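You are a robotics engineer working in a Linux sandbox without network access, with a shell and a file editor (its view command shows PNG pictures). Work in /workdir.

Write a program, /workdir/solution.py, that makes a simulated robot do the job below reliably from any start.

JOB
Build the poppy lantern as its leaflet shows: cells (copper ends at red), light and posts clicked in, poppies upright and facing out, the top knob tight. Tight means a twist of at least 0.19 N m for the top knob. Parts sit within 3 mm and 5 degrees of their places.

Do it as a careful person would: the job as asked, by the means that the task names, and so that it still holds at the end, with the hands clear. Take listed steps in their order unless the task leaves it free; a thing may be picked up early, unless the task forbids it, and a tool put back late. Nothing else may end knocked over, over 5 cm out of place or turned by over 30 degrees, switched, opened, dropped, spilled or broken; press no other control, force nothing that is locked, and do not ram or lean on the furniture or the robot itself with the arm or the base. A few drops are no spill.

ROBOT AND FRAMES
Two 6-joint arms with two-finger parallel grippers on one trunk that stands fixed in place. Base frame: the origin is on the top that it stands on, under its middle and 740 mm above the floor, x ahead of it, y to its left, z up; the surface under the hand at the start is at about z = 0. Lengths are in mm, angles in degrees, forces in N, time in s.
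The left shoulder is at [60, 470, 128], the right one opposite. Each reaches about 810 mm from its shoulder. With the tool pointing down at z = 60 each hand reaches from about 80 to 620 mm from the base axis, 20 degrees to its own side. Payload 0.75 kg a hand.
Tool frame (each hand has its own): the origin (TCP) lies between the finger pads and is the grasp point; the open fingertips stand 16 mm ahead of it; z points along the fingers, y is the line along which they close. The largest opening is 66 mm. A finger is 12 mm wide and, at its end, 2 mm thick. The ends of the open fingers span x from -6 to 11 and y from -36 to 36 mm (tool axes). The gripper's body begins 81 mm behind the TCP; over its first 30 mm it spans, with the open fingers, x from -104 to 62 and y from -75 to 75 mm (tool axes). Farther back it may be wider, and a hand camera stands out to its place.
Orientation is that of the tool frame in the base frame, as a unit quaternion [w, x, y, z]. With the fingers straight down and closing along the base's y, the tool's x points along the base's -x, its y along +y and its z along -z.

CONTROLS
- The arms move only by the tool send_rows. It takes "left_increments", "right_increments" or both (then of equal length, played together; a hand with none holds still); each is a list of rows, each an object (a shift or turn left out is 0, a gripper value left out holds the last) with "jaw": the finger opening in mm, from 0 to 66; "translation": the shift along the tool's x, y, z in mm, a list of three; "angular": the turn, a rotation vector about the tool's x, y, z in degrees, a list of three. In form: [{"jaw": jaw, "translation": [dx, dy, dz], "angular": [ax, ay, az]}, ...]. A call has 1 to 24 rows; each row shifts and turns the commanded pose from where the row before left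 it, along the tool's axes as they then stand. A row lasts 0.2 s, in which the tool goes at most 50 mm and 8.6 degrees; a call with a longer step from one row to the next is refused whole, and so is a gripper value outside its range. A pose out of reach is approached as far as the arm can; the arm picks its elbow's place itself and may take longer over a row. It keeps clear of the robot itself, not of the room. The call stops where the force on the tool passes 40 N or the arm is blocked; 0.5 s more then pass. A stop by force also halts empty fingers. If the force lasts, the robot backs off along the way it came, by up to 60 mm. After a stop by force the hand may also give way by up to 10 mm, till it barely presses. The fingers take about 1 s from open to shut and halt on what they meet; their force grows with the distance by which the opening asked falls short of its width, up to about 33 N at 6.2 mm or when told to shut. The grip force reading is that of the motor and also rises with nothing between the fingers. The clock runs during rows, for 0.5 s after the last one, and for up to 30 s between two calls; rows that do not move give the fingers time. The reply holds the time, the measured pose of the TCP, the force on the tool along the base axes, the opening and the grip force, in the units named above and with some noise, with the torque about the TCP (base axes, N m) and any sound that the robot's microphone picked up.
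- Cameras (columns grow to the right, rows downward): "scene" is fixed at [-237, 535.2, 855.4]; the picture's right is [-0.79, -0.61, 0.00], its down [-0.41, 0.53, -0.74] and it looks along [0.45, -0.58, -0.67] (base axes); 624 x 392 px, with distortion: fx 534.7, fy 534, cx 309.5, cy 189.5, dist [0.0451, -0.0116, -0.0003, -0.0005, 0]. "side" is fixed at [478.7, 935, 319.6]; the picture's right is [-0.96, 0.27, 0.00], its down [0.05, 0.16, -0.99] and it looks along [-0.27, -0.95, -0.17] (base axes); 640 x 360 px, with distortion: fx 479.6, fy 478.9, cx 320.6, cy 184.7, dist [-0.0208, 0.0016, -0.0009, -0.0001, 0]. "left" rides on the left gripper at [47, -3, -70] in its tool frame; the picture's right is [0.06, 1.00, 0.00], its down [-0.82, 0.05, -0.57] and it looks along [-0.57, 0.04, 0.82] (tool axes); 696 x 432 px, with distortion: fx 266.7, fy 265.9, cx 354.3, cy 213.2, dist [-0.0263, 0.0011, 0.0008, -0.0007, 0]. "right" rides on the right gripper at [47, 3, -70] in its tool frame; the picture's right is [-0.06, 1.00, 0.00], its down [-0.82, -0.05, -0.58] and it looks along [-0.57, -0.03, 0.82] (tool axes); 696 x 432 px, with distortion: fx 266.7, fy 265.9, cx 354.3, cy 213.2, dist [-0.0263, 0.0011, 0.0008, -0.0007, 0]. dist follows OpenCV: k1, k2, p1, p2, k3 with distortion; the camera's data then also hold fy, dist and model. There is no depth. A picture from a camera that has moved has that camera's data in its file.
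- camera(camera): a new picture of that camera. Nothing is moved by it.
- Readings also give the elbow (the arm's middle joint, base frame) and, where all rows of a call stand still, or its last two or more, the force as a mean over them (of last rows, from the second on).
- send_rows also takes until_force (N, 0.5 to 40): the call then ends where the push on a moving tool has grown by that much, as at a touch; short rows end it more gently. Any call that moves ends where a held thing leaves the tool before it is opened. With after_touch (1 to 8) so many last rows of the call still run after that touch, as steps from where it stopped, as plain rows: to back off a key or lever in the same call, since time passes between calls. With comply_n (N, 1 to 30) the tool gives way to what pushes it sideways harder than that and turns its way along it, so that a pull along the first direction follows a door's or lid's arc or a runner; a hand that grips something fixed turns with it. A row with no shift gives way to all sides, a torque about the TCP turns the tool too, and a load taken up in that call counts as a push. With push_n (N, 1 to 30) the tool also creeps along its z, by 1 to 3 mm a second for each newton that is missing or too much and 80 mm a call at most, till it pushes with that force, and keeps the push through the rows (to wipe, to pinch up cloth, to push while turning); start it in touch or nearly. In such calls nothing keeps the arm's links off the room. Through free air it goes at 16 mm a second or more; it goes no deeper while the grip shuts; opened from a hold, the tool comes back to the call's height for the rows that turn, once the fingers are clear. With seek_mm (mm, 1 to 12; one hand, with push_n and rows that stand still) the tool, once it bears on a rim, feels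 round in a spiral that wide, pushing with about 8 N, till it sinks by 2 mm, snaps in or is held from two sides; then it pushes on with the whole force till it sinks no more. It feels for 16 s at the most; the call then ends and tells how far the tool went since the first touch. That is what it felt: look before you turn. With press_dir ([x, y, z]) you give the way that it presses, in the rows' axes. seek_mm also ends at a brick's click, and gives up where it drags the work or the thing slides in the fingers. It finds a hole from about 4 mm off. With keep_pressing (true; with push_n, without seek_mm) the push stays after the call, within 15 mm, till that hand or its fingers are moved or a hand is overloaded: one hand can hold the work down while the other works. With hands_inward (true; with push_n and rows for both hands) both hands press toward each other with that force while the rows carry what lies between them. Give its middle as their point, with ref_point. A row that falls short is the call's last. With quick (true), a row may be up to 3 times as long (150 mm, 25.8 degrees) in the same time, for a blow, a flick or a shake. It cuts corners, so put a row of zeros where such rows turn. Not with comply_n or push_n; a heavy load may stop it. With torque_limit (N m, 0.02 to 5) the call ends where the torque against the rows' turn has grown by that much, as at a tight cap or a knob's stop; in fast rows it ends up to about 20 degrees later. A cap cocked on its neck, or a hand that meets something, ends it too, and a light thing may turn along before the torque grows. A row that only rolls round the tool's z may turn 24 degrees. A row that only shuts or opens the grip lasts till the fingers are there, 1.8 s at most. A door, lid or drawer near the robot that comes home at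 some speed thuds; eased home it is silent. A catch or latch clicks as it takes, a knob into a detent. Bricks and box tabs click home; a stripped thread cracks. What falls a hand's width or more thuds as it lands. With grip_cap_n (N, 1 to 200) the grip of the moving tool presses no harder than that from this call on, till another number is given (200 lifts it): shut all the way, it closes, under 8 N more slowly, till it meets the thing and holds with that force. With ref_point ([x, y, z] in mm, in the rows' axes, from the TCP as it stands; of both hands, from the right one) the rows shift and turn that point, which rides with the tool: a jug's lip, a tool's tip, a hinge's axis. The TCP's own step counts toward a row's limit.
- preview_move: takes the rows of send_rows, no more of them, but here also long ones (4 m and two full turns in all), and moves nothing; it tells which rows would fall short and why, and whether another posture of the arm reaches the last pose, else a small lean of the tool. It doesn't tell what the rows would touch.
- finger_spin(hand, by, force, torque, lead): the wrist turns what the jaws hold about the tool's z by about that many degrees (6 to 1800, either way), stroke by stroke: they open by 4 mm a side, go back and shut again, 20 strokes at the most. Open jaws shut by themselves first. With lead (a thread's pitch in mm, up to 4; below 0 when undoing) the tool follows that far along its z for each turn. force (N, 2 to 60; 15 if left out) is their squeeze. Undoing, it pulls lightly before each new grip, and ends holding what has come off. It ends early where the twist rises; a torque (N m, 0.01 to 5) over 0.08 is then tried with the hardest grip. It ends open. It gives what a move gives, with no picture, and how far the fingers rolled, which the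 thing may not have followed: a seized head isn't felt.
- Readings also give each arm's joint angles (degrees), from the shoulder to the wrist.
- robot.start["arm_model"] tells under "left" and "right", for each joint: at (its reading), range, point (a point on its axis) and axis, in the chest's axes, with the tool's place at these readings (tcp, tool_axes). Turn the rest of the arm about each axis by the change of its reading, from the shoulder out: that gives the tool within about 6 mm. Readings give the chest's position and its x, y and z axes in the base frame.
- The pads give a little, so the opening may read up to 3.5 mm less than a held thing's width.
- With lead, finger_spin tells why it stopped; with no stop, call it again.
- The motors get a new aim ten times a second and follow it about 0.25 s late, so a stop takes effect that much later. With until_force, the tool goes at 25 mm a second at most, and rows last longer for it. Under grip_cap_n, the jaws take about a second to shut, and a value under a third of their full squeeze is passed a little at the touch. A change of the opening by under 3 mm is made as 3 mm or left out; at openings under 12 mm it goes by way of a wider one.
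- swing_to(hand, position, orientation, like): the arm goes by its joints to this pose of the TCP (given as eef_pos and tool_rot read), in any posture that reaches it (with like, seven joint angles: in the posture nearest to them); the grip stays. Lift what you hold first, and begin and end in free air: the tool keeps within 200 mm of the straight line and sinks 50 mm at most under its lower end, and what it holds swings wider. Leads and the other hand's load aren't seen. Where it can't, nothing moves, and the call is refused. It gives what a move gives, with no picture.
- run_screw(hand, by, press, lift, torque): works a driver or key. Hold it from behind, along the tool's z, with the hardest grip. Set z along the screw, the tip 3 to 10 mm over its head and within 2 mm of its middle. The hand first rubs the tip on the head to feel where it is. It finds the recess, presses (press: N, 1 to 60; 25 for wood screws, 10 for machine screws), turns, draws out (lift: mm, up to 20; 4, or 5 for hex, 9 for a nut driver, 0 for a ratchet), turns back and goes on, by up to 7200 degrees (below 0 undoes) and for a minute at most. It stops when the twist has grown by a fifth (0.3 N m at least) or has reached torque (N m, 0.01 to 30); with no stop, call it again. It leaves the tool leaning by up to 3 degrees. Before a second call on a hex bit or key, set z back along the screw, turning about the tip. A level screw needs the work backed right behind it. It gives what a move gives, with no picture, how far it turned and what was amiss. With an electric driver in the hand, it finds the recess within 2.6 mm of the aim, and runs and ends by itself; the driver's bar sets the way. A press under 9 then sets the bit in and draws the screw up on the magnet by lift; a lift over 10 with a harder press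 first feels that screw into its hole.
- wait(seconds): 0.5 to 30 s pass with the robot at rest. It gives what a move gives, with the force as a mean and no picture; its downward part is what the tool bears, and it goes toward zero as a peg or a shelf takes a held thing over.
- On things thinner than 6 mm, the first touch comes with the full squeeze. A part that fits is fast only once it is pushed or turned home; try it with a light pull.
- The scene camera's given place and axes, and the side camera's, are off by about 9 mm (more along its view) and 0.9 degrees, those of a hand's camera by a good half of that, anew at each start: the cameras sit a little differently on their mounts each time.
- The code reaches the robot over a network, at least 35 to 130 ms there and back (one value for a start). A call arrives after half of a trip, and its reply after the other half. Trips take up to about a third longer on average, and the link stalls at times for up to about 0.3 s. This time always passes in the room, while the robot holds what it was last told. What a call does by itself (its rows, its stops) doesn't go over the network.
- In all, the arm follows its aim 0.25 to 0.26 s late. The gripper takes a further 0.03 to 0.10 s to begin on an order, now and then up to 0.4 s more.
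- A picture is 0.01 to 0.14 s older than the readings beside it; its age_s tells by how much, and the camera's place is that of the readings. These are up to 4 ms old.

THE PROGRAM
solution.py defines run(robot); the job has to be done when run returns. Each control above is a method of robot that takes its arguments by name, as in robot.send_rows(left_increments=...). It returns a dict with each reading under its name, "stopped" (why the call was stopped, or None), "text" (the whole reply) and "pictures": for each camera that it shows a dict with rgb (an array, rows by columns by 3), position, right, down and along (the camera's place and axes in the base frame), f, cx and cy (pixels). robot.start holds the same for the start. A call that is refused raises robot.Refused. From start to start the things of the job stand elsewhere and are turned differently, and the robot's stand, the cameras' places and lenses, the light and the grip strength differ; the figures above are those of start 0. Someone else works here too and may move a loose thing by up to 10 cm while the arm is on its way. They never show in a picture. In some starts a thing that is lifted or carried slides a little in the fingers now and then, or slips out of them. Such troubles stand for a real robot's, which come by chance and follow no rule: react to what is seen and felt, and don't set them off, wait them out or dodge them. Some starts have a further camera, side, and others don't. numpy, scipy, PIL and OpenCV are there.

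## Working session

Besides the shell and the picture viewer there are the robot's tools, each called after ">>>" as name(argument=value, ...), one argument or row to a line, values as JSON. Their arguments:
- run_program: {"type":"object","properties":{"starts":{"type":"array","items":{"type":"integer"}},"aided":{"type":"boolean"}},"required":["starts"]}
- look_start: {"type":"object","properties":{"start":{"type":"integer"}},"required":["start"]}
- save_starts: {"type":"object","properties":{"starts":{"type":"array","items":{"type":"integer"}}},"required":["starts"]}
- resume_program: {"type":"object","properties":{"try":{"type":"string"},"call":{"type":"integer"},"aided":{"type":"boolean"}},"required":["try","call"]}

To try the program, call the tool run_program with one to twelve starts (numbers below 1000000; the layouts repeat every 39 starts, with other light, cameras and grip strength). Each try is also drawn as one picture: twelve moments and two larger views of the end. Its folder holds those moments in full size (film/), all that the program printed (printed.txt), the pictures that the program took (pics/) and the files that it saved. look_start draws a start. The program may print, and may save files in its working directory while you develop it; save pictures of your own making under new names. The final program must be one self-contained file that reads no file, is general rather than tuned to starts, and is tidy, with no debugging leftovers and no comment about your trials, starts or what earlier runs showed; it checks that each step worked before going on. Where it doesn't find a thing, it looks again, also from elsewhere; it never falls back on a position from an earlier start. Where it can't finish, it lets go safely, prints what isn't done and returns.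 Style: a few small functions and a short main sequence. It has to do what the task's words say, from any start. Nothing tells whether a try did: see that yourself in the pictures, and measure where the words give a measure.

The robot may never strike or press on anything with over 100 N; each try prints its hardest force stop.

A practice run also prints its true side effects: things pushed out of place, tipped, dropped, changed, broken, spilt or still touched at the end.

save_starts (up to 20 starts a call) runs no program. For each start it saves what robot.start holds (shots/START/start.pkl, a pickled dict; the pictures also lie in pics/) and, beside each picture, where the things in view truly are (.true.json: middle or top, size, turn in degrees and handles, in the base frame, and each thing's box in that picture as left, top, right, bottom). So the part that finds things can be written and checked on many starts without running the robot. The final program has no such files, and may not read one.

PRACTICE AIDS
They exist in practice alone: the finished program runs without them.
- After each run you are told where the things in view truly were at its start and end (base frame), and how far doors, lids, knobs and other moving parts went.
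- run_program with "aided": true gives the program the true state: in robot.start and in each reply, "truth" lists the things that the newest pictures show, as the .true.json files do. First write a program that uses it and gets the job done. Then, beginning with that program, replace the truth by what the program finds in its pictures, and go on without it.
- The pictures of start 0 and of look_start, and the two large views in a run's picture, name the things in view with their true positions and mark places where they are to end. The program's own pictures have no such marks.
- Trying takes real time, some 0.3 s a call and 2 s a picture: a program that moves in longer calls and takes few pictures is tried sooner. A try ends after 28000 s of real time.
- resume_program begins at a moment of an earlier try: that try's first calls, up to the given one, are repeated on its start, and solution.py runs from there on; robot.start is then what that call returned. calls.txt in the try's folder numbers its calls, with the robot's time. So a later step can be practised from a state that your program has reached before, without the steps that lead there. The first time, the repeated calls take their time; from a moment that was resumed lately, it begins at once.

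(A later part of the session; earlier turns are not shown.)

```bash
cd /workdir; d=$(ls -d runs/* | tail -1); ls $d; cat $d/printed.txt | cut -c1-400
```

```text
calls.txt
film
film.png
log.pkl
pics
printed.txt
solution.py
swing 1.5 [248.3, -103.2, 194.2] [-0.006, -0.003, 1.0, -0.01] [-3.3, -9.8, -2.9] [62.8, 11.3, 0.0, 81.8, 0.1, 88.2, 62.5] None []
zero 2.3 [248.5, -102.8, 194.4] [-0.005, -0.002, 1.0, -0.01] [-4.6, -9.7, -2.3] [62.8, 11.4, 0.0, 81.7, 0.1, 88.2, 62.5] None []
zero 3.1 [248.6, -102.7, 194.4] [-0.005, -0.002, 1.0, -0.01] [-4.7, -8.7, -2.1] [62.8, 11.4, 0.0, 81.7, 0.1, 88.2, 62.5] None []
zero 4.0 [248.7, -102.6, 194.6] [-0.005, -0.002, 1.0, -0.01] [-4.3, -8.6, -2.1] [62.8, 11.4, 0.0, 81.7, 0.1, 88.2, 62.5] None []
ht_width: 66.0
right_gripper_force: 0.1
right_joint angles: [62.8, 11.4, 0.0, 81.7, 0.1, 88.2, 62.5]
right_elbow: [114.1, -364.9, 409.9]
right joints allow a turn about the tool's z of: [110.0, -230.0]
chest position: [-0.0, 0.0, 128.1]
chest axes: [[1.0, 0.0, 0.0], [0.0, 1.0, 0.0], [0.0, 0.0, 1.0]]
wait 6.5 [248.9, -102.3, 194.7] [-0.005, -0.002, 1.0, -0.009] [-3.6, -7.3, -1.6] [62.8, 11.4, 0.0, 81.6, 0.1, 88.2, 62.5] None []
x+1 7.3 [249.0, -102.1, 194.7] [-0.005, -0.002, 1.0, -0.009] [-3.1, -5.8, -0.1] [62.8, 11.5, 0.0, 81.6, 0.1, 88.1, 62.5] None []
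x+1 8.2 [249.6, -102.3, 194.3] [-0.005, -0.001, 1.0, -0.009] [-5.0, -8.5, -2.1] [62.7, 11.5, 0.0, 81.5, 0.1, 88.1, 62.5] None []
x+1 9.0 [250.4, -102.1, 194.3] [-0.005, 0.0, 1.0, -0.009] [-5.5, -9.7, -3.9] [62.6, 11.6, 0.0, 81.5, 0.1, 88.1, 62.5] None []
x+1 9.8 [251.7, -101.9, 194.8] [-0.004, 0.0, 1.0, -0.008] [-6.2, -10.2, -3.8] [62.5, 11.7, 0.0, 81.3, 0.1, 88.1, 62.4] None []
x+1 10.6 [252.4, -101.9, 193.7] [-0.005, 0.0, 1.0, -0.009] [-5.3, -9.3, -3.9] [62.4, 11.9, 0.0, 81.2, 0.1, 88.1, 62.3] None []
x+1 11.4 [253.5, -101.4, 193.5] [-0.005, -0.001, 1.0, -0.009] [-6.8, -10.2, -3.5] [62.3, 12.0, 0.0, 81.1, 0.1, 88.1, 62.2] None []
x+1 12.2 [254.9, -101.9, 193.5] [-0.005, -0.001, 1.0, -0.009] [-5.3, -10.1, -4.5] [62.1, 12.0, 0.0, 81.0, 0.1, 88.1, 62.0] None []
x+1 13.0 [255.3, -101.7, 193.4] [-0.005, -0.001, 1.0, -0.009] [-5.9, -10.3, -3.4] [62.0, 12.1, 0.0, 80.9, 0.1, 88.1, 61.9] None []
x+1 13.8 [256.4, -100.9, 194.0] [-0.004, -0.001, 1.0, -0.007] [-5.6, -10.3, -4.2] [62.0, 12.2, 0.0, 80.6, 0.1, 88.1, 61.8] None []
x+1 14.6 [257.7, -101.4, 193.7] [-0.004, -0.001, 1.0, -0.007] [-5.0, -8.4, -3.4] [61.7, 12.3, 0.0, 80.6, 0.1, 88.1, 61.6] None []
x+1 15.4 [258.8, -101.2, 193.3] [-0.004, -0.001, 1.0, -0.008] [-6.2, -10.6, -4.0] [61.6, 12.4, 0.0, 80.5, 0.1, 88.1, 61.5] None []
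x+1 16.2 [259.8, -101.1, 193.6] [-0.004, 0.0, 1.0, -0.007] [-6.3, -10.5, -4.7] [61.5, 12.5, 0.0, 80.3, 0.1, 88.2, 61.4] None []
x-1 17.0 [259.8, -101.1, 193.7] [-0.004, 0.0, 1.0, -0.007] [-2.7, -5.4, -1.9] [61.5, 12.6, 0.0, 80.2, 0.1, 88.2, 61.4] None []
x-1 17.8 [259.8, -101.0, 193.6] [-0.004, 0.0, 1.0, -0.007] [-1.7, -3.1, 0.2] [61.5, 12.6, 0.0, 80.2, 0.1, 88.2, 61.4] None []
x-1 18.6 [259.8, -101.0, 193.6] [-0.004, 0.0, 1.0, -0.007] [0.3, -0.6, -0.5] [61.5, 12.6, 0.0, 80.2, 0.1, 88.2, 61.4] None []
x-1 19.4 [259.3, -100.8, 193.6] [-0.004, -0.001, 1.0, -0.007] [-1.0, -2.9, -1.3] [61.6, 12.6, 0.0, 80.2, 0.1, 88.2, 61.5] None []
x-1 20.2 [258.4, -100.3, 193.3] [-0.004, -0.001, 1.0, -0.008] [2.0, 2.3, 1.1] [61.8, 12.6, 0.0, 80.2, 0.1, 88.2, 61.6] None []
x-1 21.0 [257.4, -99.8, 193.4] [-0.004, -0.001, 1.0, -0.008] [3.5, 5.1, 4.1] [61.9, 12.6, 0.0, 80.3, 0.1, 88.2, 61.8] None []
x-1 21.8 [256.4, -100.4, 192.1] [-0.005, -0.001, 1.0, -0.01] [4.3, 8.3, 3.9] [62.0, 12.6, 0.0, 80.5, 0.1, 88.2, 61.8] None []
x-1 22.6 [255.4, -100.2, 192.0] [-0.005, -0.001, 1.0, -0.01] [4.6, 7.2, 3.4] [62.1, 12.6, 0.0, 80.5, 0.1, 88.2, 62.0] None []
x-1 23.4 [254.2, -100.1, 190.9] [-0.006, -0.001, 1.0, -0.011] [4.5, 8.1, 4.0] [62.3, 12.6, 0.0, 80.7, 0.1, 88.2, 62.1] None []
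x-1 24.2 [253.2, -100.2, 190.7] [-0.007, -0.001, 1.0, -0.011] [5.1, 9.0, 3.4] [62.4, 12.5, 0.0, 80.8, 0.1, 88.2, 62.3] None []
x-1 25.0 [252.8, -99.9, 190.5] [-0.007, 0.0, 1.0, -0.011] [4.5, 8.2, 2.4] [62.5, 12.5, 0.0, 80.9, 0.1, 88.2, 62.4] None []
x-1 25.8 [252.5, -99.9, 190.5] [-0.007, 0.0, 1.0, -0.011] [6.4, 9.8, 3.5] [62.5, 12.5, 0.0, 80.9, 0.1, 88.2, 62.4] None []
y+1 26.6 [251.6, -99.4, 190.4] [-0.006, 0.0, 1.0, -0.012] [4.3, 8.5, 2.3] [62.6, 12.5, 0.0, 80.9, 0.1, 88.2, 62.5] None []
y+1 27.4 [251.3, -99.3, 190.4] [-0.006, 0.0, 1.0, -0.012] [1.2, 2.8, -0.2] [62.7, 12.5, 0.0, 80.9, 0.1, 88.2, 62.6] None []
y+1 28.3 [250.7, -99.0, 190.4] [-0.006, 0.0, 1.0, -0.011] [-2.5, -4.8, -4.3] [62.8, 12.5, 0.0, 80.9, 0.1, 88.2, 62.7] None []
y+1 29.1 [250.4, -98.6, 190.8] [-0.006, 0.0, 1.0, -0.011] [-3.1, -8.0, -4.0] [62.9, 12.5, 0.0, 80.8, 0.1, 88.2, 62.8] None []
y+1 29.9 [250.2, -98.0, 191.5] [-0.006, 0.0, 1.0, -0.01] [-4.0, -8.3, -5.0] [62.9, 12.5, 0.0, 80.7, 0.1, 88.2, 62.9] None []
y+1 30.7 [250.2, -96.8, 192.6] [-0.005, 0.0, 1.0, -0.009] [-4.0, -9.6, -4.8] [63.0, 12.5, 0.0, 80.5, 0.1, 88.2, 62.9] None []
y+1 31.5 [249.9, -95.8, 193.8] [-0.004, 0.0, 1.0, -0.007] [-4.6, -9.8, -4.1] [63.0, 12.5, 0.0, 80.2, 0.1, 88.2, 63.0] None []
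y+1 32.3 [250.1, -94.6, 193.6] [-0.004, 0.0, 1.0, -0.007] [-4.7, -11.8, -4.7] [63.1, 12.7, 0.0, 80.0, 0.1, 88.2, 63.0] None []
y+1 33.1 [250.1, -93.7, 194.0] [-0.004, 0.0, 1.0, -0.007] [-4.2, -11.5, -4.4] [63.2, 12.9, 0.0, 79.7, 0.1, 88.3, 63.1] None []
y+1 33.9 [250.0, -92.7, 193.7] [-0.004, 0.0, 1.0, -0.007] [-4.7, -12.0, -4.7] [63.2, 13.1, 0.0, 79.5, 0.1, 88.3, 63.2] None []
y+1 34.7 [250.1, -91.8, 193.7] [-0.004, 0.0, 1.0, -0.007] [-5.7, -11.7, -5.0] [63.3, 13.2, 0.0, 79.3, 0.1, 88.4, 63.2] None []
y+1 35.5 [250.7, -90.0, 193.4] [-0.004, 0.0, 1.0, -0.007] [-5.8, -11.5, -4.5] [63.3, 13.6, 0.0, 78.8, 0.1, 88.5, 63.2] None []
y-1 36.3 [250.6, -90.2, 193.5] [-0.004, 0.0, 1.0, -0.007] [-2.6, -6.6, -2.5] [63.3, 13.6, 0.0, 78.7, 0.1, 88.6, 63.2] None []
y-1 37.1 [250.6, -90.2, 193.5] [-0.004, 0.0, 1.0, -0.007] [0.1, 0.1, -0.7] [63.3, 13.6, 0.0, 78.7, 0.1, 88.6, 63.2] None []
y-1 37.9 [250.4, -90.4, 193.1] [-0.004, 0.0, 1.0, -0.008] [3.7, 6.7, 3.9] [63.3, 13.6, 0.0, 78.8, 0.1, 88.6, 63.2] None []
y-1 38.7 [249.7, -91.4, 191.5] [-0.005, 0.0, 1.0, -0.01] [5.5, 9.3, 4.0] [63.3, 13.6, 0.0, 79.1, 0.1, 88.6, 63.2] None []
y-1 39.5 [249.3, -92.6, 189.7] [-0.007, 0.0, 1.0, -0.012] [5.7, 11.1, 4.0] [63.3, 13.6, 0.0, 79.5, 0.1, 88.5, 63.3] None []
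y-1 40.3 [249.6, -93.3, 188.7] [-0.007, 0.0, 1.0, -0.013] [5.5, 12.3, 3.9] [63.3, 13.6, 0.0, 79.7, 0.1, 88.5, 63.2] None []
y-1 41.1 [249.6, -93.4, 188.7] [-0.007, 0.0, 1.0, -0.013] [6.1, 12.1, 4.8] [63.3, 13.6, 0.0, 79.7, 0.1, 88.5, 63.2] None []
y-1 41.9 [249.3, -94.7, 187.0] [-0.008, 0.0, 1.0, -0.016] [6.7, 15.1, 3.2] [63.2, 13.5, 0.0, 80.2, 0.1, 88.4, 63.1] None []
y-1 42.7 [249.7, -95.2, 187.5] [-0.008, 0.0, 1.0, -0.015] [6.6, 14.5, 3.4] [63.1, 13.4, 0.0, 80.2, 0.1, 88.3, 63.0] None []
y-1 43.5 [249.6, -96.8, 187.0] [-0.009, 0.0, 1.0, -0.016] [7.9, 13.4, 3.0] [63.1, 13.2, 0.0, 80.7, 0.1, 88.2, 63.0] None []
y-1 44.4 [249.9, -97.6, 187.4] [-0.008, 0.0, 1.0, -0.015] [6.8, 14.2, 3.9] [63.0, 13.0, 0.0, 80.8, 0.1, 88.2, 62.9] None []
y-1 45.2 [249.5, -98.9, 187.9] [-0.008, 0.0, 1.0, -0.016] [6.4, 14.5, 4.1] [62.9, 12.8, 0.0, 81.1, 0.1, 88.2, 62.9] None []
z+1 46.0 [249.5, -99.1, 187.6] [-0.009, 0.0, 1.0, -0.016] [6.1, 12.8, 2.6] [62.9, 12.7, 0.0, 81.1, 0.1, 88.1, 62.9] None []
z+1 46.8 [249.5, -99.1, 187.7] [-0.008, 0.0, 1.0, -0.015] [4.7, 10.7, -1.3] [62.9, 12.7, 0.0, 81.2, 0.1, 88.1, 62.9] None []
z+1 47.6 [249.4, -99.3, 187.9] [-0.009, 0.0, 1.0, -0.016] [3.2, 7.3, -3.1] [62.9, 12.7, 0.0, 81.2, 0.1, 88.2, 62.9] None []
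z+1 48.4 [249.5, -99.9, 188.5] [-0.009, 0.0, 1.0, -0.017] [-0.2, 0.7, -5.9] [62.9, 12.7, 0.0, 81.1, 0.1, 88.4, 62.8] None []
z+1 49.2 [249.2, -100.0, 189.2] [-0.009, 0.0, 1.0, -0.017] [0.5, 1.4, -6.0] [62.9, 12.6, 0.0, 81.0, 0.1, 88.6, 62.8] None []
z+1 50.0 [249.0, -100.2, 190.6] [-0.009, 0.0, 1.0, -0.017] [0.1, 0.7, -5.5] [62.9, 12.6, 0.0, 80.8, 0.1, 88.8, 62.8] None []
z+1 50.8 [249.0, -100.2, 191.1] [-0.009, 0.0, 1.0, -0.017] [0.0, 1.5, -5.5] [62.9, 12.6, 0.0, 80.7, 0.1, 88.9, 62.8] None []
z+1 51.6 [249.4, -100.1, 192.6] [-0.009, 0.0, 1.0, -0.017] [1.7, 1.5, -6.0] [62.9, 12.6, 0.0, 80.4, 0.1, 89.2, 62.8] None []
z+1 52.4 [249.2, -100.3, 193.6] [-0.009, 0.0, 1.0, -0.017] [0.5, 0.2, -6.3] [62.9, 12.6, 0.0, 80.3, 0.1, 89.4, 62.8] None []
z+1 53.2 [249.3, -100.2, 194.7] [-0.009, 0.0, 1.0, -0.017] [-1.0, 0.9, -7.0] [62.9, 12.5, 0.0, 80.1, 0.1, 89.6, 62.8] None []
z+1 54.0 [249.4, -100.3, 195.9] [-0.009, 0.0, 1.0, -0.017] [-0.1, 0.5, -6.6] [62.9, 12.5, 0.0, 79.9, 0.1, 89.8, 62.8] None []
z+1 54.8 [249.6, -100.2, 197.3] [-0.009, 0.0, 1.0, -0.016] [0.4, 0.7, -6.8] [62.9, 12.5, 0.0, 79.6, 0.1, 90.0, 62.8] None []
z-1 55.6 [249.6, -100.1, 197.6] [-0.009, 0.0, 1.0, -0.016] [0.8, 2.5, -3.3] [62.8, 12.5, 0.0, 79.6, 0.1, 90.0, 62.8] None []
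z-1 56.4 [249.6, -100.1, 197.8] [-0.009, 0.0, 1.0, -0.016] [1.0, 4.4, -1.3] [62.8, 12.5, 0.0, 79.6, 0.1, 90.0, 62.8] None []
z-1 57.2 [249.3, -100.0, 197.8] [-0.009, 0.0, 1.0, -0.016] [1.9, 7.1, 2.0] [62.8, 12.5, 0.0, 79.6, 0.1, 90.0, 62.8] None []
z-1 58.0 [249.5, -99.6, 197.9] [-0.008, 0.0, 1.0, -0.014] [4.7, 9.0, 3.1] [62.8, 12.4, 0.0, 79.6, 0.1, 89.8, 62.8] None []
z-1 58.8 [250.3, -98.8, 197.9] [-0.007, 0.0, 1.0, -0.012] [4.5, 9.7, 3.6] [62.8, 12.4, 0.0, 79.6, 0.1, 89.5, 62.8] None []
z-1 59.6 [250.1, -99.3, 196.2] [-0.007, 0.0, 1.0, -0.013] [4.5, 10.5, 3.7] [62.8, 12.4, 0.0, 79.9, 0.1, 89.3, 62.8] None []
z-1 60.4 [249.9, -99.4, 195.0] [-0.007, 0.0, 1.0, -0.013] [4.8, 10.7, 4.5] [62.8, 12.4, 0.0, 80.2, 0.1, 89.1, 62.8] None []
z-1 61.2 [249.8, -99.2, 194.5] [-0.007, 0.0, 1.0, -0.012] [4.0, 10.6, 3.3] [62.8, 12.4, 0.0, 80.3, 0.1, 88.9, 62.8] None []
z-1 62.0 [249.9, -99.5, 193.7] [-0.007, 0.0, 1.0, -0.012] [4.6, 10.1, 3.8] [62.8, 12.4, 0.0, 80.5, 0.1, 88.8, 62.8] None []
z-1 62.8 [249.9, -99.8, 192.3] [-0.007, 0.0, 1.0, -0.013] [5.4, 10.9, 3.5] [62.8, 12.4, 0.0, 80.8, 0.1, 88.6, 62.8] None []
z-1 63.6 [249.9, -99.9, 191.4] [-0.007, 0.0, 1.0, -0.012] [5.9, 10.6, 4.2] [62.8, 12.3, 0.0, 80.9, 0.1, 88.4, 62.8] None []
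z-1 64.4 [249.7, -99.6, 190.4] [-0.007, 0.0, 1.0, -0.012] [4.6, 10.8, 4.6] [62.8, 12.3, 0.0, 81.1, 0.1, 88.2, 62.8] None []
{'stopped': None, 'text': 'right hand would fall short: row 1 (row 1: the arm is stretched; short by 63.0 mm and 0.0 degrees; no clear posture reaches the last pose from here; it does with the tool turned by [30.0, 0.0, 0.0] degrees about the base axes)', 'right hand would fall short': 'row 1 (row 1: the arm is stretched; short by 63.0 mm and 0.0 degrees; no clear posture reaches the last pose fro
```

```bash
cd /workdir
cat > solution.py <<'E'
import numpy as np, pickle, time
from scipy.spatial.transform import Rotation as Rot

DOWN = np.diag([-1.,1.,-1.])
def rot(axis,deg): return Rot.from_euler(axis,deg,degrees=True).as_matrix()
def quat(R):
    q=Rot.from_matrix(R).as_quat(); return [float(q[3]),float(q[0]),float(q[1]),float(q[2])]
def run(robot):
    log=[]
    b=[t for t in robot.start['truth'] if t['name']=='lantern base'][0]
    c=np.array(b['centre']); c[2]=26
    rng=np.random.default_rng(1)
    robot.swing_to(hand='right',position=[c[0],c[1]-100,260],orientation=quat(DOWN))
    n=0
    t0=time.time()
    for i in range(400):
        yaw=rng.uniform(-100,200); pitch=rng.uniform(-40,15); roll=rng.uniform(-20,20)
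        R=rot('z',yaw)@rot('y',-pitch)@rot('x',roll)@DOWN
        d=rng.uniform(170,290)
        a=np.radians(rng.uniform(10,22))
        ray=R@np.array([-np.sin(a),rng.uniform(-.25,.25),np.cos(a)])
        p=c-ray*d-R@np.array([47,3,-70])
        if p[2]<135 or p[0]<130: continue
        try:
            r=robot.swing_to(hand='right',position=[float(x) for x in p],orientation=quat(R))
        except robot.Refused as e:
            continue
        r=robot.wait(seconds=0.5)
        r=robot.camera(camera='right')
        r['cmd']=(p,R)
        log.append(r); n+=1
        if n>=40: break
    print(time.time()-t0)
    pickle.dump((robot.start,log),open('log.pkl','wb'))
E
```

```text
(no output)
```

>>> run_program(
  starts=[0,2],
  aided=true,
)

```text
start 0: the program ran to its end; ended at 143 s after 124 calls; force stops 0; side effects: none; picture: runs/006_start0/film.png
truly, at the start (base frame, mm): lantern base middle [229.0, -102.0, 21.0], turned -97.0 degrees; poppy pane middle [135.0, 119.0, 52.0], turned -124.0 degrees; poppy pane middle [165.0, 98.0, 52.0], turned -124.0 degrees; poppy pane middle [199.0, 75.0, 52.0], turned -124.0 degrees; poppy pane middle [229.0, 55.0, 52.0], turned -124.0 degrees; top frame middle [373.0, -337.0, 24.0], turned -166.0 degrees; lantern roof middle [395.0, -104.0, 19.0], turned -91.0 degrees; lantern cell middle [90.0, -111.0, 7.0], turned 85.0 degrees; lantern cell middle [129.0, -312.0, 13.0], turned 145.0 degrees; light stick middle [408.0, -213.0, 10.0], turned -140.0 degrees; grooved post middle [238.0, -260.0, 65.0], turned -90.0 degrees; grooved post middle [238.0, -299.0, 65.0], turned -90.0 degrees; grooved post middle [237.0, -338.0, 65.0], turned -90.0 degrees; grooved post middle [237.0, -377.0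, 65.0], turned -90.0 degrees; top knob middle [374.0, 98.0, 15.0], turned 141.0 degrees; spacer sleeve middle [360.0, 456.0, 26.0], turned 90.0 degrees
truly, at the end (base frame, mm): lantern base middle [229.0, -102.0, 21.0], turned -97.0 degrees; poppy pane middle [135.0, 119.0, 52.0], turned -124.0 degrees; poppy pane middle [165.0, 98.0, 52.0], turned -124.0 degrees; poppy pane middle [199.0, 75.0, 52.0], turned -124.0 degrees; poppy pane middle [229.0, 55.0, 52.0], turned -124.0 degrees; top frame middle [373.0, -337.0, 24.0], turned -166.0 degrees; lantern roof middle [395.0, -104.0, 19.0], turned -91.0 degrees; lantern cell middle [90.0, -111.0, 7.0], turned 85.0 degrees; lantern cell middle [129.0, -312.0, 13.0], turned 145.0 degrees; light stick middle [408.0, -213.0, 10.0], turned -140.0 degrees; grooved post middle [238.0, -260.0, 65.0], turned -90.0 degrees; grooved post middle [238.0, -299.0, 65.0], turned -90.0 degrees; grooved post middle [237.0, -338.0, 65.0], turned -90.0 degrees; grooved post middle [237.0, -377.0, 65.0], turned -90.0 degrees; top knob middle [374.0, 98.0, 15.0], turned 141.0 degrees; parts stand middle [193.0, -318.0, 10.0], turned -90.0 degrees
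114.48673510551453

start 2: the program ran to its end; ended at 144 s after 149 calls; force stops 4, the hardest at 40 N; side effects: none; picture: runs/006_start2/film.png
truly, at the start (base frame, mm): lantern base middle [299.0, -68.0, 21.0], turned -94.0 degrees; poppy pane middle [195.0, 87.0, 52.0], turned -82.0 degrees; poppy pane middle [231.0, 92.0, 52.0], turned -82.0 degrees; poppy pane middle [271.0, 98.0, 52.0], turned -82.0 degrees; poppy pane middle [307.0, 103.0, 52.0], turned -82.0 degrees; top frame middle [442.0, -260.0, 24.0], turned -94.0 degrees; lantern roof middle [448.0, -99.0, 19.0], turned -89.0 degrees; lantern cell middle [184.0, -43.0, 7.0], turned 64.0 degrees; lantern cell middle [293.0, -247.0, 17.0], turned -87.0 degrees; light stick middle [330.0, -421.0, 10.0], turned 43.0 degrees; grooved post middle [339.0, -221.0, 65.0], turned -87.0 degrees; grooved post middle [341.0, -260.0, 65.0], turned -87.0 degrees; grooved post middle [344.0, -299.0, 65.0], turned -87.0 degrees; grooved post middle [346.0, -338.0, 65.0], turned -87.0 degrees; top knob middle [397.0, 76.0, 15.0], turned -146.0 degrees; panel rack middle [251.0, 95.0, 10.0], turned -82.0 degrees
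truly, at the end (base frame, mm): lantern base middle [299.0, -68.0, 21.0], turned -94.0 degrees; poppy pane middle [195.0, 87.0, 52.0], turned -82.0 degrees; poppy pane middle [231.0, 92.0, 52.0], turned -82.0 degrees; poppy pane middle [271.0, 98.0, 52.0], turned -82.0 degrees; poppy pane middle [307.0, 103.0, 52.0], turned -82.0 degrees; top frame middle [442.0, -260.0, 24.0], turned -94.0 degrees; lantern roof middle [448.0, -99.0, 19.0], turned -89.0 degrees; lantern cell middle [184.0, -43.0, 7.0], turned 64.0 degrees; lantern cell middle [293.0, -247.0, 17.0], turned -87.0 degrees; light stick middle [330.0, -421.0, 10.0], turned 43.0 degrees; grooved post middle [339.0, -221.0, 65.0], turned -87.0 degrees; grooved post middle [341.0, -260.0, 65.0], turned -87.0 degrees; grooved post middle [344.0, -299.0, 65.0], turned -87.0 degrees; grooved post middle [346.0, -338.0, 65.0], turned -87.0 degrees; top knob middle [397.0, 76.0, 15.0], turned -146.0 degrees; panel rack middle [251.0, 95.0, 10.0], turned -82.0 degrees
114.87687301635742
```

```bash
cd /workdir; ls runs; cat runs/006*/printed.txt
```

```text
002_start1
004_start0
005_start0
006_start0
006_start2
114.48673510551453
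114.87687301635742
```

```bash
cd /workdir; cat > geo.py <<'E'
import numpy as np, cv2
from scipy.spatial.transform import Rotation as Rot
from scipy.optimize import least_squares
from scipy import ndimage
def rot(axis,deg): return Rot.from_euler(axis,deg,degrees=True).as_matrix()
def pose(R=np.eye(3),p=(0,0,0)):
    T=np.eye(4);T[:3,:3]=R;T[:3,3]=p;return T
def inv(T): return pose(T[:3,:3].T,-T[:3,:3].T@T[:3,3])
def apply(T,P): return np.asarray(P,float)@T[:3,:3].T+T[:3,3]
def twist(v): return pose(Rot.from_rotvec(v[3:],degrees=True).as_matrix(),v[:3])
def untwist(T): return np.r_[T[:3,3],Rot.from_matrix(T[:3,:3]).as_rotvec(degrees=True)]
def tool(r,h):
    w,x,y,z=r[h+'_tool_rot']; return pose(Rot.from_quat([x,y,z,w]).as_matrix(),r[h+'_eef_pos'])
class View:
    def __init__(s,p):
        s.rgb=np.asarray(p['rgb']); s.f=np.array([p['f'],p.get('fy',p['f'])]); s.c=np.array([p['cx'],p['cy']]); s.dist=np.array(p.get('dist',[0]*5),float)
        R=np.array([p['right'],p['down'],p['along']]).T
        s.T=pose(Rot.from_matrix(R).as_matrix(),p['position'])
        s.K=np.array([[s.f[0],0,s.c[0]],[0,s.f[1],s.c[1]],[0,0,1]])
    def pix(s,C):
        x=C[...,0]/C[...,2];y=C[...,1]/C[...,2];k1,k2,p1,p2,k3=s.dist;r=x*x+y*y
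        g=1+r*(k1+r*(k2+r*k3))
        return np.stack([x*g+2*p1*x*y+p2*(r+2*x*x),y*g+p1*(r+2*y*y)+2*p2*x*y],-1)*s.f+s.c
    def project(s,P): return s.pix(apply(inv(s.T),P))
    def rays(s,uv):
        n=cv2.undistortPoints(np.asarray(uv,float).reshape(-1,1,2),s.K,s.dist)[:,0]
        return np.c_[n,np.ones(len(n))]
    def on_plane(s,uv,z):
        d=s.rays(uv)@s.T[:3,:3].T; o=s.T[:3,3]
        return o+d*((z-o[2])/d[:,2])[:,None]
    def rectify(s,T,half,scale):
        g=np.arange(-half,half,1/scale)+.5/scale
        X,Y=np.meshgrid(g,-g); uv=s.project(apply(T,np.stack([X,Y,0*X],-1))).astype(np.float32)
        return cv2.remap(s.rgb,uv[...,0],uv[...,1],cv2.INTER_CUBIC)
def load(f):
    import json
    from PIL import Image
    p=json.load(open(f[:-4]+'.json')); p['rgb']=np.array(Image.open(f).convert('RGB')); return View(p)
def gam(im,g=.55): return (255*(im/255.)**g).astype(np.uint8)
def save(f,im): cv2.imwrite(f,np.ascontiguousarray(im[...,::-1]))
def grid(ims,cols):
    h=max(i.shape[0] for i in ims);w=max(i.shape[1] for i in ims)
    W=np.zeros((h*((len(ims)+cols-1)//cols),w*cols,3),np.uint8)
    for k,i in enumerate(ims): W[(k//cols)*h:(k//cols)*h+i.shape[0],(k%cols)*w:(k%cols)*w+i.shape[1]]=i
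    return W
E
cat > t1.py <<'E'
from geo import *
import pickle
st,log=pickle.load(open('runs/006_start0/log.pkl','rb'))
ims=[]
for r in log[:24]:
    v=View(r['pictures']['right'])
    ims.append(gam(v.rectify(pose(rot('z',-97),[229,-102,26]),90,1.6)))
save('v/a.png',grid(ims,6))
E
python3 t1.py
```

```text
(no output)
```

View /workdir/v/a.png

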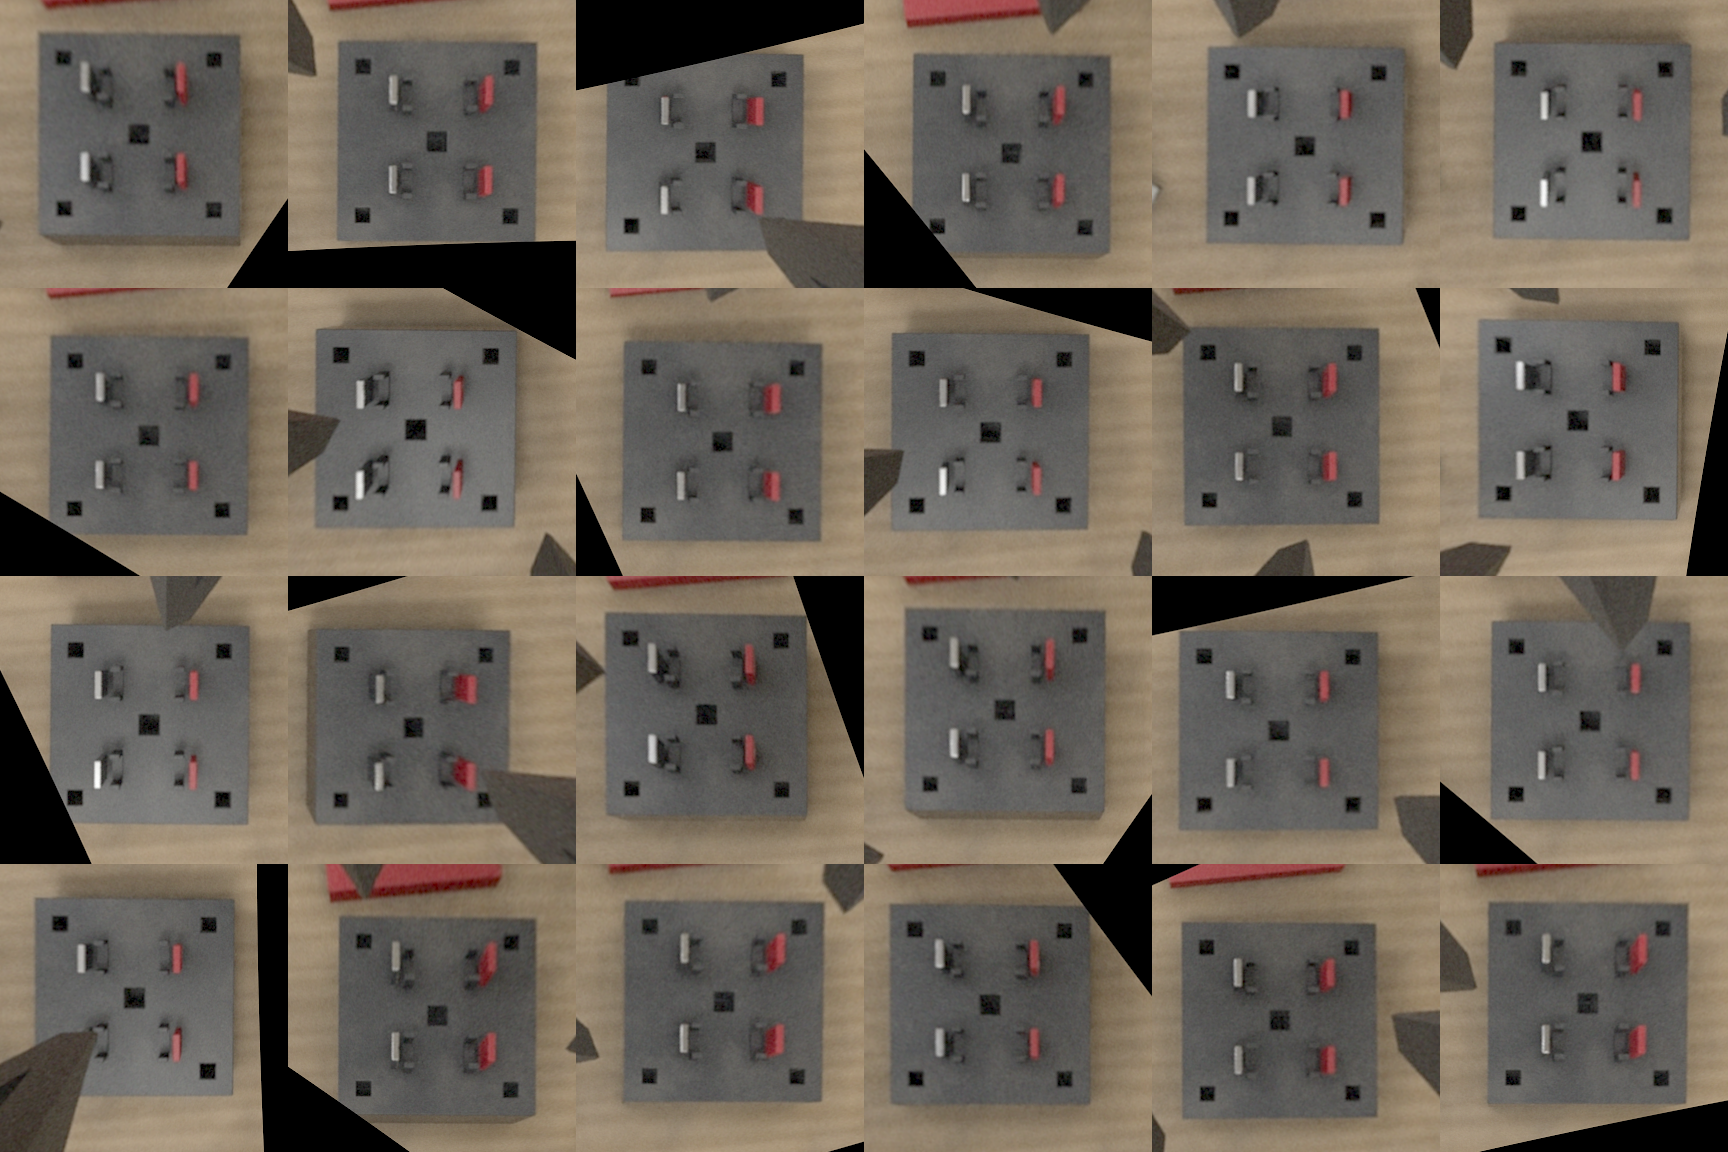

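```bash
cd /workdir; cat > fit.py <<'E'
from geo import *
from scipy.spatial import ConvexHull
def box(x,y,z): return np.array([[a,b,c] for a in x for b in y for c in z],float)
def pm(a,c=0): return (c-a,c+a)
def ring(r,z,n=24,c=(0,0),ph=0):
    a=np.arange(n)*2*np.pi/n+np.radians(ph); return np.c_[c[0]+r*np.cos(a),c[1]+r*np.sin(a),np.full(n,z)]
def square(h,z,c=(0,0)): return ring(h*2**.5,z,4,c,45)
def lathe(prof,n=24,c=(0,0),ph=0): return np.vstack([ring(r,z,n,c,ph) for r,z in prof])
class Shape:
    def __init__(s,solids,loops=(),step=2.0):
        s.planes=[];E=[]
        for k,P in enumerate(solids):
            h=ConvexHull(P); s.planes.append(np.unique(h.equations.round(5),axis=0))
            for i,(tri,nb) in enumerate(zip(h.simplices,h.neighbors)):
                for m,j in enumerate(nb):
                    if j>i and h.equations[i,:3]@h.equations[j,:3]<.9999:
                        a,b=np.delete(tri,m); E.append((P[a],P[b],h.equations[i,:3],h.equations[j,:3],k))
        for P,n in loops:
            E+=[(a,b,n,n,-1) for a,b in zip(P,np.roll(P,-1,0))]
        rows=[]
        for e,(a,b,n1,n2,k) in enumerate(E):
            L=np.linalg.norm(b-a); m=max(1,int(L/step))
            rows+=[np.r_[a+(b-a)*(i+.5)/m,(b-a)/L,n1,n2,k,L/m,e] for i in range(m)]
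        A=np.array(rows); keep=np.ones(len(A),bool)
        for k,pl in enumerate(s.planes):
            keep&=~((A[:,12]!=k)&(A[:,12]>=0)&((A[:,:3]@pl[:,:3].T+pl[:,3]).max(1)<.05))
        A=A[keep]; s.P,s.D,s.n1,s.n2,s.k,s.len,s.e=A[:,:3],A[:,3:6],A[:,6:9],A[:,9:12],A[:,12],A[:,13],A[:,14]
        s.sharp=((s.n1*s.n2).sum(1)<.8)|(s.k<0)
        s.solids=solids
    def hides(s,eye,P,grow=-.15):
        out=np.zeros(len(P),bool)
        for pl in s.planes:
            a=pl[:,:3]@eye+pl[:,3]-grow; b=P@pl[:,:3].T+pl[:,3]-grow
            t=a/np.where(a==b,1e-9,a-b)
            lo=np.where((a>0),np.where(b<0,t,2),0).max(1); hi=np.where((a<=0)&(b>0),t,1).min(1)
            out|=lo<hi
        return out
    def seen(s,eye):
        v=eye-s.P; f1=(v*s.n1).sum(1)>0; f2=(v*s.n2).sum(1)>0
        i=np.flatnonzero((f1!=f2)|(f1&s.sharp))
        return i[~s.hides(eye,s.P[i])]
def peaks(v,uv,n,reach,gamma=1.):
    t=np.arange(-reach-1,reach+1.01,.5); d=n[:,::-1]*[1,-1]
    img=v.rgb.astype(np.float32)
    if gamma!=1: img=255*(img/255)**gamma
    pr=0
    for o in (-1,0,1):
        q=(uv[:,None]+t[None,:,None]*n[:,None]+o*d[:,None]).astype(np.float32)
        pr=pr+cv2.remap(img,q[...,0],q[...,1],cv2.INTER_CUBIC,borderMode=cv2.BORDER_REPLICATE)/3
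    g=np.linalg.norm(pr[:,3:]-pr[:,:-3],axis=2); tm=(t[3:]+t[:-3])/2
    lev=np.linalg.norm(pr[:,3:]+pr[:,:-3],axis=2)/2
    a,b,c=g[:,:-2],g[:,1:-1],g[:,2:]
    pk=(b>a)&(b>=c)
    off=tm[1:-1]+.25*(a-c)/np.where(pk,a-2*b+c,-1)*pk
    st=b/(5+.04*lev[:,1:-1]); st=np.where(pk,st**3/(1+st**3),0)
    return off,st
def samples(v,sh,T,others=(),mask=None):
    Tc=inv(v.T)@T; i=sh.seen(inv(Tc)[:3,3]); W=apply(T,sh.P[i])
    for o,To in others:
        k=~o.hides(apply(inv(To),v.T[:3,3]),apply(inv(To),W)); i=i[k];W=W[k]
    C=apply(Tc,sh.P[i]); k=(C[:,2]>10)&(np.abs(C[:,:2]).max(1)<1.6*C[:,2]); i=i[k];C=C[k]
    uv=v.pix(C); d=v.pix(C+.1*sh.D[i]@Tc[:3,:3].T)-uv; L=np.linalg.norm(d,axis=1)+1e-9
    n=d[:,::-1]*[1,-1]/L[:,None]; h,w=v.rgb.shape[:2]
    k=(uv>3).all(1)&(uv<[w-4,h-4]).all(1)
    if mask is not None: k[k]=~mask[uv[k,1].astype(int),uv[k,0].astype(int)]
    return i[k],uv[k],n[k],np.minimum(1,L[k]*10*sh.len[i[k]]/3)
def fit_pose(v,sh,T0,sig,reaches=(12,5,2.5),others=(),mask=None,gamma=1.):
    """T=T0@twist(x), prior sig"""
    sig=np.array(sig,float); x=np.zeros(6)
    for reach in reaches:
        T=T0@twist(x); i,uv,n,w=samples(v,sh,T,others,mask)
        if len(i)<8: return T,0,None
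        off,st=peaks(v,uv,n,reach,gamma)
        J=np.stack([((v.project(apply(T0@twist(x+.01*e),sh.P[i]))-uv)*n).sum(1)*100 for e in np.eye(6)],1)
        dx=np.zeros(6)
        for s in np.geomspace(reach/2,max(.5,reach/8),8):
            r=off-(J@dx)[:,None]; l=st*np.exp(-.5*(r/s)**2); tot=l.sum(1); tgt=(l*off).sum(1)/(tot+1e-9); ww=w*tot/(tot+.25)
            H=(J.T*ww)@J/s**2/4+np.diag(sig**-2.); dx=np.linalg.solve(H,(J.T*ww)@tgt/s**2/4-x/sig**2)
        x+=dx
    return T0@twist(x),ww.sum()/w.sum(),dict(i=i,uv=uv,n=n,w=ww,tgt=tgt,res=tgt-J@dx,H=H)
def overlay(v,items,crop=None,scale=3,g=.55):
    h,w=v.rgb.shape[:2]
    U=[samples(v,sh,T,[(a,b) for a,b in items if b is not T])[1] for sh,T in items]
    if crop is None:
        A=np.vstack(U); crop=(max(0,int(A[:,0].min()-20)),max(0,int(A[:,1].min()-20)),min(w,int(A[:,0].max()+20)),min(h,int(A[:,1].max()+20)))
    x0,y0,x1,y1=crop
    im=cv2.resize(gam(v.rgb[y0:y1,x0:x1],g),None,fx=scale,fy=scale,interpolation=cv2.INTER_CUBIC)
    for u,c in zip(U,[(0,255,0),(0,255,255),(255,255,0),(255,0,255)]*9):
        for p in u: cv2.circle(im,tuple((((p-[x0,y0]+.5)*scale-.5)*16).astype(int).tolist()),12,c,-1,cv2.LINE_AA,4)
    return im
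E
cat > t2.py <<'E'
from fit import *
import pickle
UP=np.array([0,0,1.])
def base(top=26,a=46.5,h=5,hc=6.3):
    return Shape([box(pm(62),pm(62),(0,top))],[(square(h,top,(i*a,j*a)),UP) for i in(-1,1) for j in (-1,1)]+[(square(hc,top),UP)])
B=base()
def finger_mask():
    m=np.zeros((432,696),np.uint8)
    cv2.fillPoly(m,[np.array([[0,245],[250,165],[262,200],[185,432],[0,432]]),np.array([[696,215],[428,155],[420,190],[505,432],[696,432]])],1); return m>0
M=finger_mask()
out={}
for run,T0 in (('runs/006_start0',pose(rot('z',-97),[229,-102,0])),('runs/006_start2',pose(rot('z',-94),[299,-68,0]))):
    st,log=pickle.load(open(run+'/log.pkl','rb'))
    ims=[];res=[]
    for r in log:
        v=View(r['pictures']['right'])
        best=None
        for dx in (-6,0,6):
          for dy in (-6,0,6):
            T,sc,d=fit_pose(v,B,T0@twist([dx,dy,0,0,0,0]),[10,10,10,4,4,4],(10,5,2.5,2.5),mask=M)
            if best is None or sc>best[1]: best=T,sc,d
        T,sc,d=best
        if d is None: continue
        print(untwist(inv(T0)@T).round(1),round(sc,2),len(d['i']),np.sqrt((d['res']**2*d['w']).sum()/d['w'].sum()).round(2))
        res.append((r,T,sc,d)); 
        if len(ims)<6: ims.append(overlay(v,[(B,T)],scale=2.5))
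    out[run]=(T0,res)
    if '0'==run[-1]: save('v/a.png',grid(ims,3))
pickle.dump(out,open('v/basefits.pkl','wb'))
E
time python3 t2.py
```

```text
[-2.6  4.8  2.6  0.6  0.8 -0.2] 0.72 515 0.29
[ 2.9  1.5  0.9  0.6  0.3 -0.3] 0.73 322 0.32
[-9.4 -5.3 -0.6  0.1  0.9 -0.3] 0.75 237 0.3
[ 2.3 -5.7 -0.2 -0.   0.2 -0.3] 0.72 380 0.28
[ 4.9 -1.7 -2.5 -0.  -0.6 -0.5] 0.66 435 0.3
[ 5.1  0.9 -1.5  1.1 -0.4 -0.4] 0.69 440 0.33
[ 3.3 -2.2  0.5  0.1  0.1 -0.4] 0.73 337 0.31
[-10.7   1.7  -0.    0.7   0.9  -0.6] 0.69 403 0.3
[ 1.3 -6.   0.8 -0.1  0.1 -0.5] 0.73 440 0.3
[-11.3  -0.5  -1.3   0.6   1.1  -0.2] 0.71 331 0.36
[-9.   4.1 -1.7  0.8  1.5  0.4] 0.75 337 0.28
[-3.8  7.5  0.3  0.9 -0.2 -0.6] 0.71 440 0.31
[ 3.7 -2.9  0.5  0.3 -0.4 -0.4] 0.72 309 0.35
[-10.   -5.6  -3.8   0.5   1.2  -0.3] 0.72 392 0.28
[-8.4  2.6  1.8  0.5  1.3  0.1] 0.67 425 0.34
[-1.6  5.4  2.2  0.6  0.6 -0.3] 0.73 440 0.27
[-10.9  -6.8   1.1  -0.1   1.1   0. ] 0.73 346 0.31
[ 4.2 -0.5  0.8  0.2 -0.3 -0.4] 0.73 327 0.3
[-7.   6.  -1.4  0.3  1.3 -0.5] 0.72 293 0.28
[ 3.4 -4.5 -0.5 -0.2  0.4 -0.3] 0.75 403 0.25
[ 3.1  5.  -0.6  2.6 -1.2 -0.1] 0.62 502 0.53
[-11.5   2.3   0.5   1.1   1.6   0.1] 0.67 432 0.4
[-10.   -7.4  -2.9  -0.4   1.4   0.3] 0.76 352 0.27
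[ 1.8  2.4  1.7  0.9  0.5 -0.1] 0.67 440 0.32
[ 4.1 -3.   0.4  0.  -0.4 -0.5] 0.72 332 0.33
[-11.5  -0.7  -0.3   0.3   1.4  -0.5] 0.68 417 0.33
[ 0.3 -7.6 -0.6  0.   0.6 -0.3] 0.71 440 0.29
[ 0.2 -7.6  1.2  0.2 -0.1 -0.3] 0.69 421 0.36
[ 3.4 -4.7 -0.9 -0.2 -1.1 -0. ] 0.6 483 0.42
[ 2.1 -4.2  0.5 -0.1 -0.3 -0.5] 0.72 295 0.31
[-12.2  -2.3   0.4   0.9   1.4  -0.5] 0.73 383 0.29
[ 2.3 -3.7  1.3  0.7 -0.3 -0.4] 0.69 422 0.3
[ 4.6  1.  -1.1  1.1 -0.2 -0.4] 0.71 378 0.33
[ 0.6  3.8  1.   0.9  0.7 -0.1] 0.7 356 0.3
[ 3.2 -1.9  0.3  0.6 -0.  -0.5] 0.73 440 0.3
[ 1.8 -4.2  1.   0.8 -0.1 -0.4] 0.69 440 0.32
[-8.8  5.7  2.4  1.2  0.9 -0.2] 0.69 376 0.32
[-6.9  6.5  3.1  1.   0.7 -0.6] 0.69 440 0.3
[ 4.   1.   0.4  0.4 -0.  -0.5] 0.73 311 0.3
[ 4.3  1.4 -0.2  0.6 -0.3 -0.7] 0.67 367 0.36
[-6.4 -5.2 14.1 -2.7  1.2 -5.9] 0.74 434 0.26
[-5.7 -8.5 13.6 -1.3  0.8 -4.8] 0.7 433 0.29
[-9.8 -4.5 13.5 -2.   2.  -6.3] 0.72 257 0.32
[ 5.7 -2.1  7.4 -0.9  1.3 -6.3] 0.71 272 0.32
[ 3.6  4.2  5.5 -4.7 -0.4 -4.5] 0.24 272 0.39
[-1.6 -3.8  7.6  0.3  2.5 -5.1] 0.7 399 0.36
[14.8 -6.5 -8.   4.2 -0.9 -2.3] 0.55 157 0.12
[ -2.5 -11.5  12.5   0.1  -6.4  -5.2] 0.33 483 0.31
[ 9.  -2.1 -4.4 -2.9  0.8 -5.7] 0.37 489 0.25
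[-9.2 -0.9  3.6 -1.4  3.1 -5. ] 0.4 329 0.27
[ -6.2   0.7 -12.2   1.6  -1.6  -1.4] 0.33 439 0.32
[-1.2 -8.5 12.3  2.4 -4.6 -5.6] 0.54 321 0.44
[-6.2 -2.5 10.5  2.1  8.4 -4.6] 0.36 269 0.42
[-7.2 -0.8  3.9  0.5  3.3 -4.1] 0.38 383 0.27
[ -4.4 -12.4 -11.5   4.2  -2.3  -3. ] 0.35 402 0.41
[ -6.2 -11.4  13.2  -1.3   1.   -4.6] 0.73 393 0.3
[ -2.2 -10.8  -0.1  -0.6   2.9  -3.7] 0.67 398 0.38
[-14.1 -12.8  -1.7  -2.6   3.9  -3.3] 0.68 440 0.27
[ 8.   9.4  4.6 -1.6 -0.6  0.3] 0.34 438 0.31
[-10.7  -3.3   4.2   1.7  -3.6  -1.2] 0.39 314 0.38
[-7.2 -2.5  6.9 -2.2  2.9 -5.3] 0.74 439 0.24
[ -6.5 -11.1   8.4  -1.4   2.6  -5.3] 0.72 296 0.34
[-4.1 -4.5  9.7 -1.7  2.8 -6.2] 0.73 326 0.32
[-8.8 -7.7 12.4 -1.6  2.  -5.8] 0.72 307 0.31
[-9.7  4.8  4.4 -1.  -2.  -4.1] 0.35 344 0.37
[ -5.3  -7.2 -10.2  -1.5   3.2  -5.3] 0.36 318 0.26
[-6.8 -3.1 12.1 -1.9  2.1 -5.8] 0.6 324 0.38
[-12.2  -1.4  -0.6  -6.   -3.2  -4.1] 0.39 451 0.35
[-9.   5.6  4.2 -2.2 -4.9 -4.6] 0.37 324 0.3
[-12.9   7.6  -8.9   3.8   7.9  -4.3] 0.47 339 0.37
[-1.7 -6.7  8.1 -1.5  1.4 -5.5] 0.71 299 0.34
[ -2.7  10.4 -17.5   6.4  -3.3  -2.4] 0.33 314 0.38
[-12.9  -1.4   1.3  -0.6   3.2  -3.5] 0.76 352 0.26
[-1.1 -6.2  3.7 -0.7  3.1 -5.6] 0.68 426 0.44
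[ 8.5 11.3  3.5 -3.9  2.4 -0.2] 0.36 417 0.3
[-16.8   7.3  -7.6   3.7  11.   -4.6] 0.51 328 0.35
[-5.5 -3.1 10.2  4.1  8.1 -4.7] 0.38 259 0.42
[ 5.5 13.1  7.6 -5.1 -0.3 -0.3] 0.36 430 0.31
[-3.9 -4.4  8.6 -1.2  1.6 -5.3] 0.72 324 0.35
real	0m9.604s
user	0m9.395s
sys	0m0.336s
```

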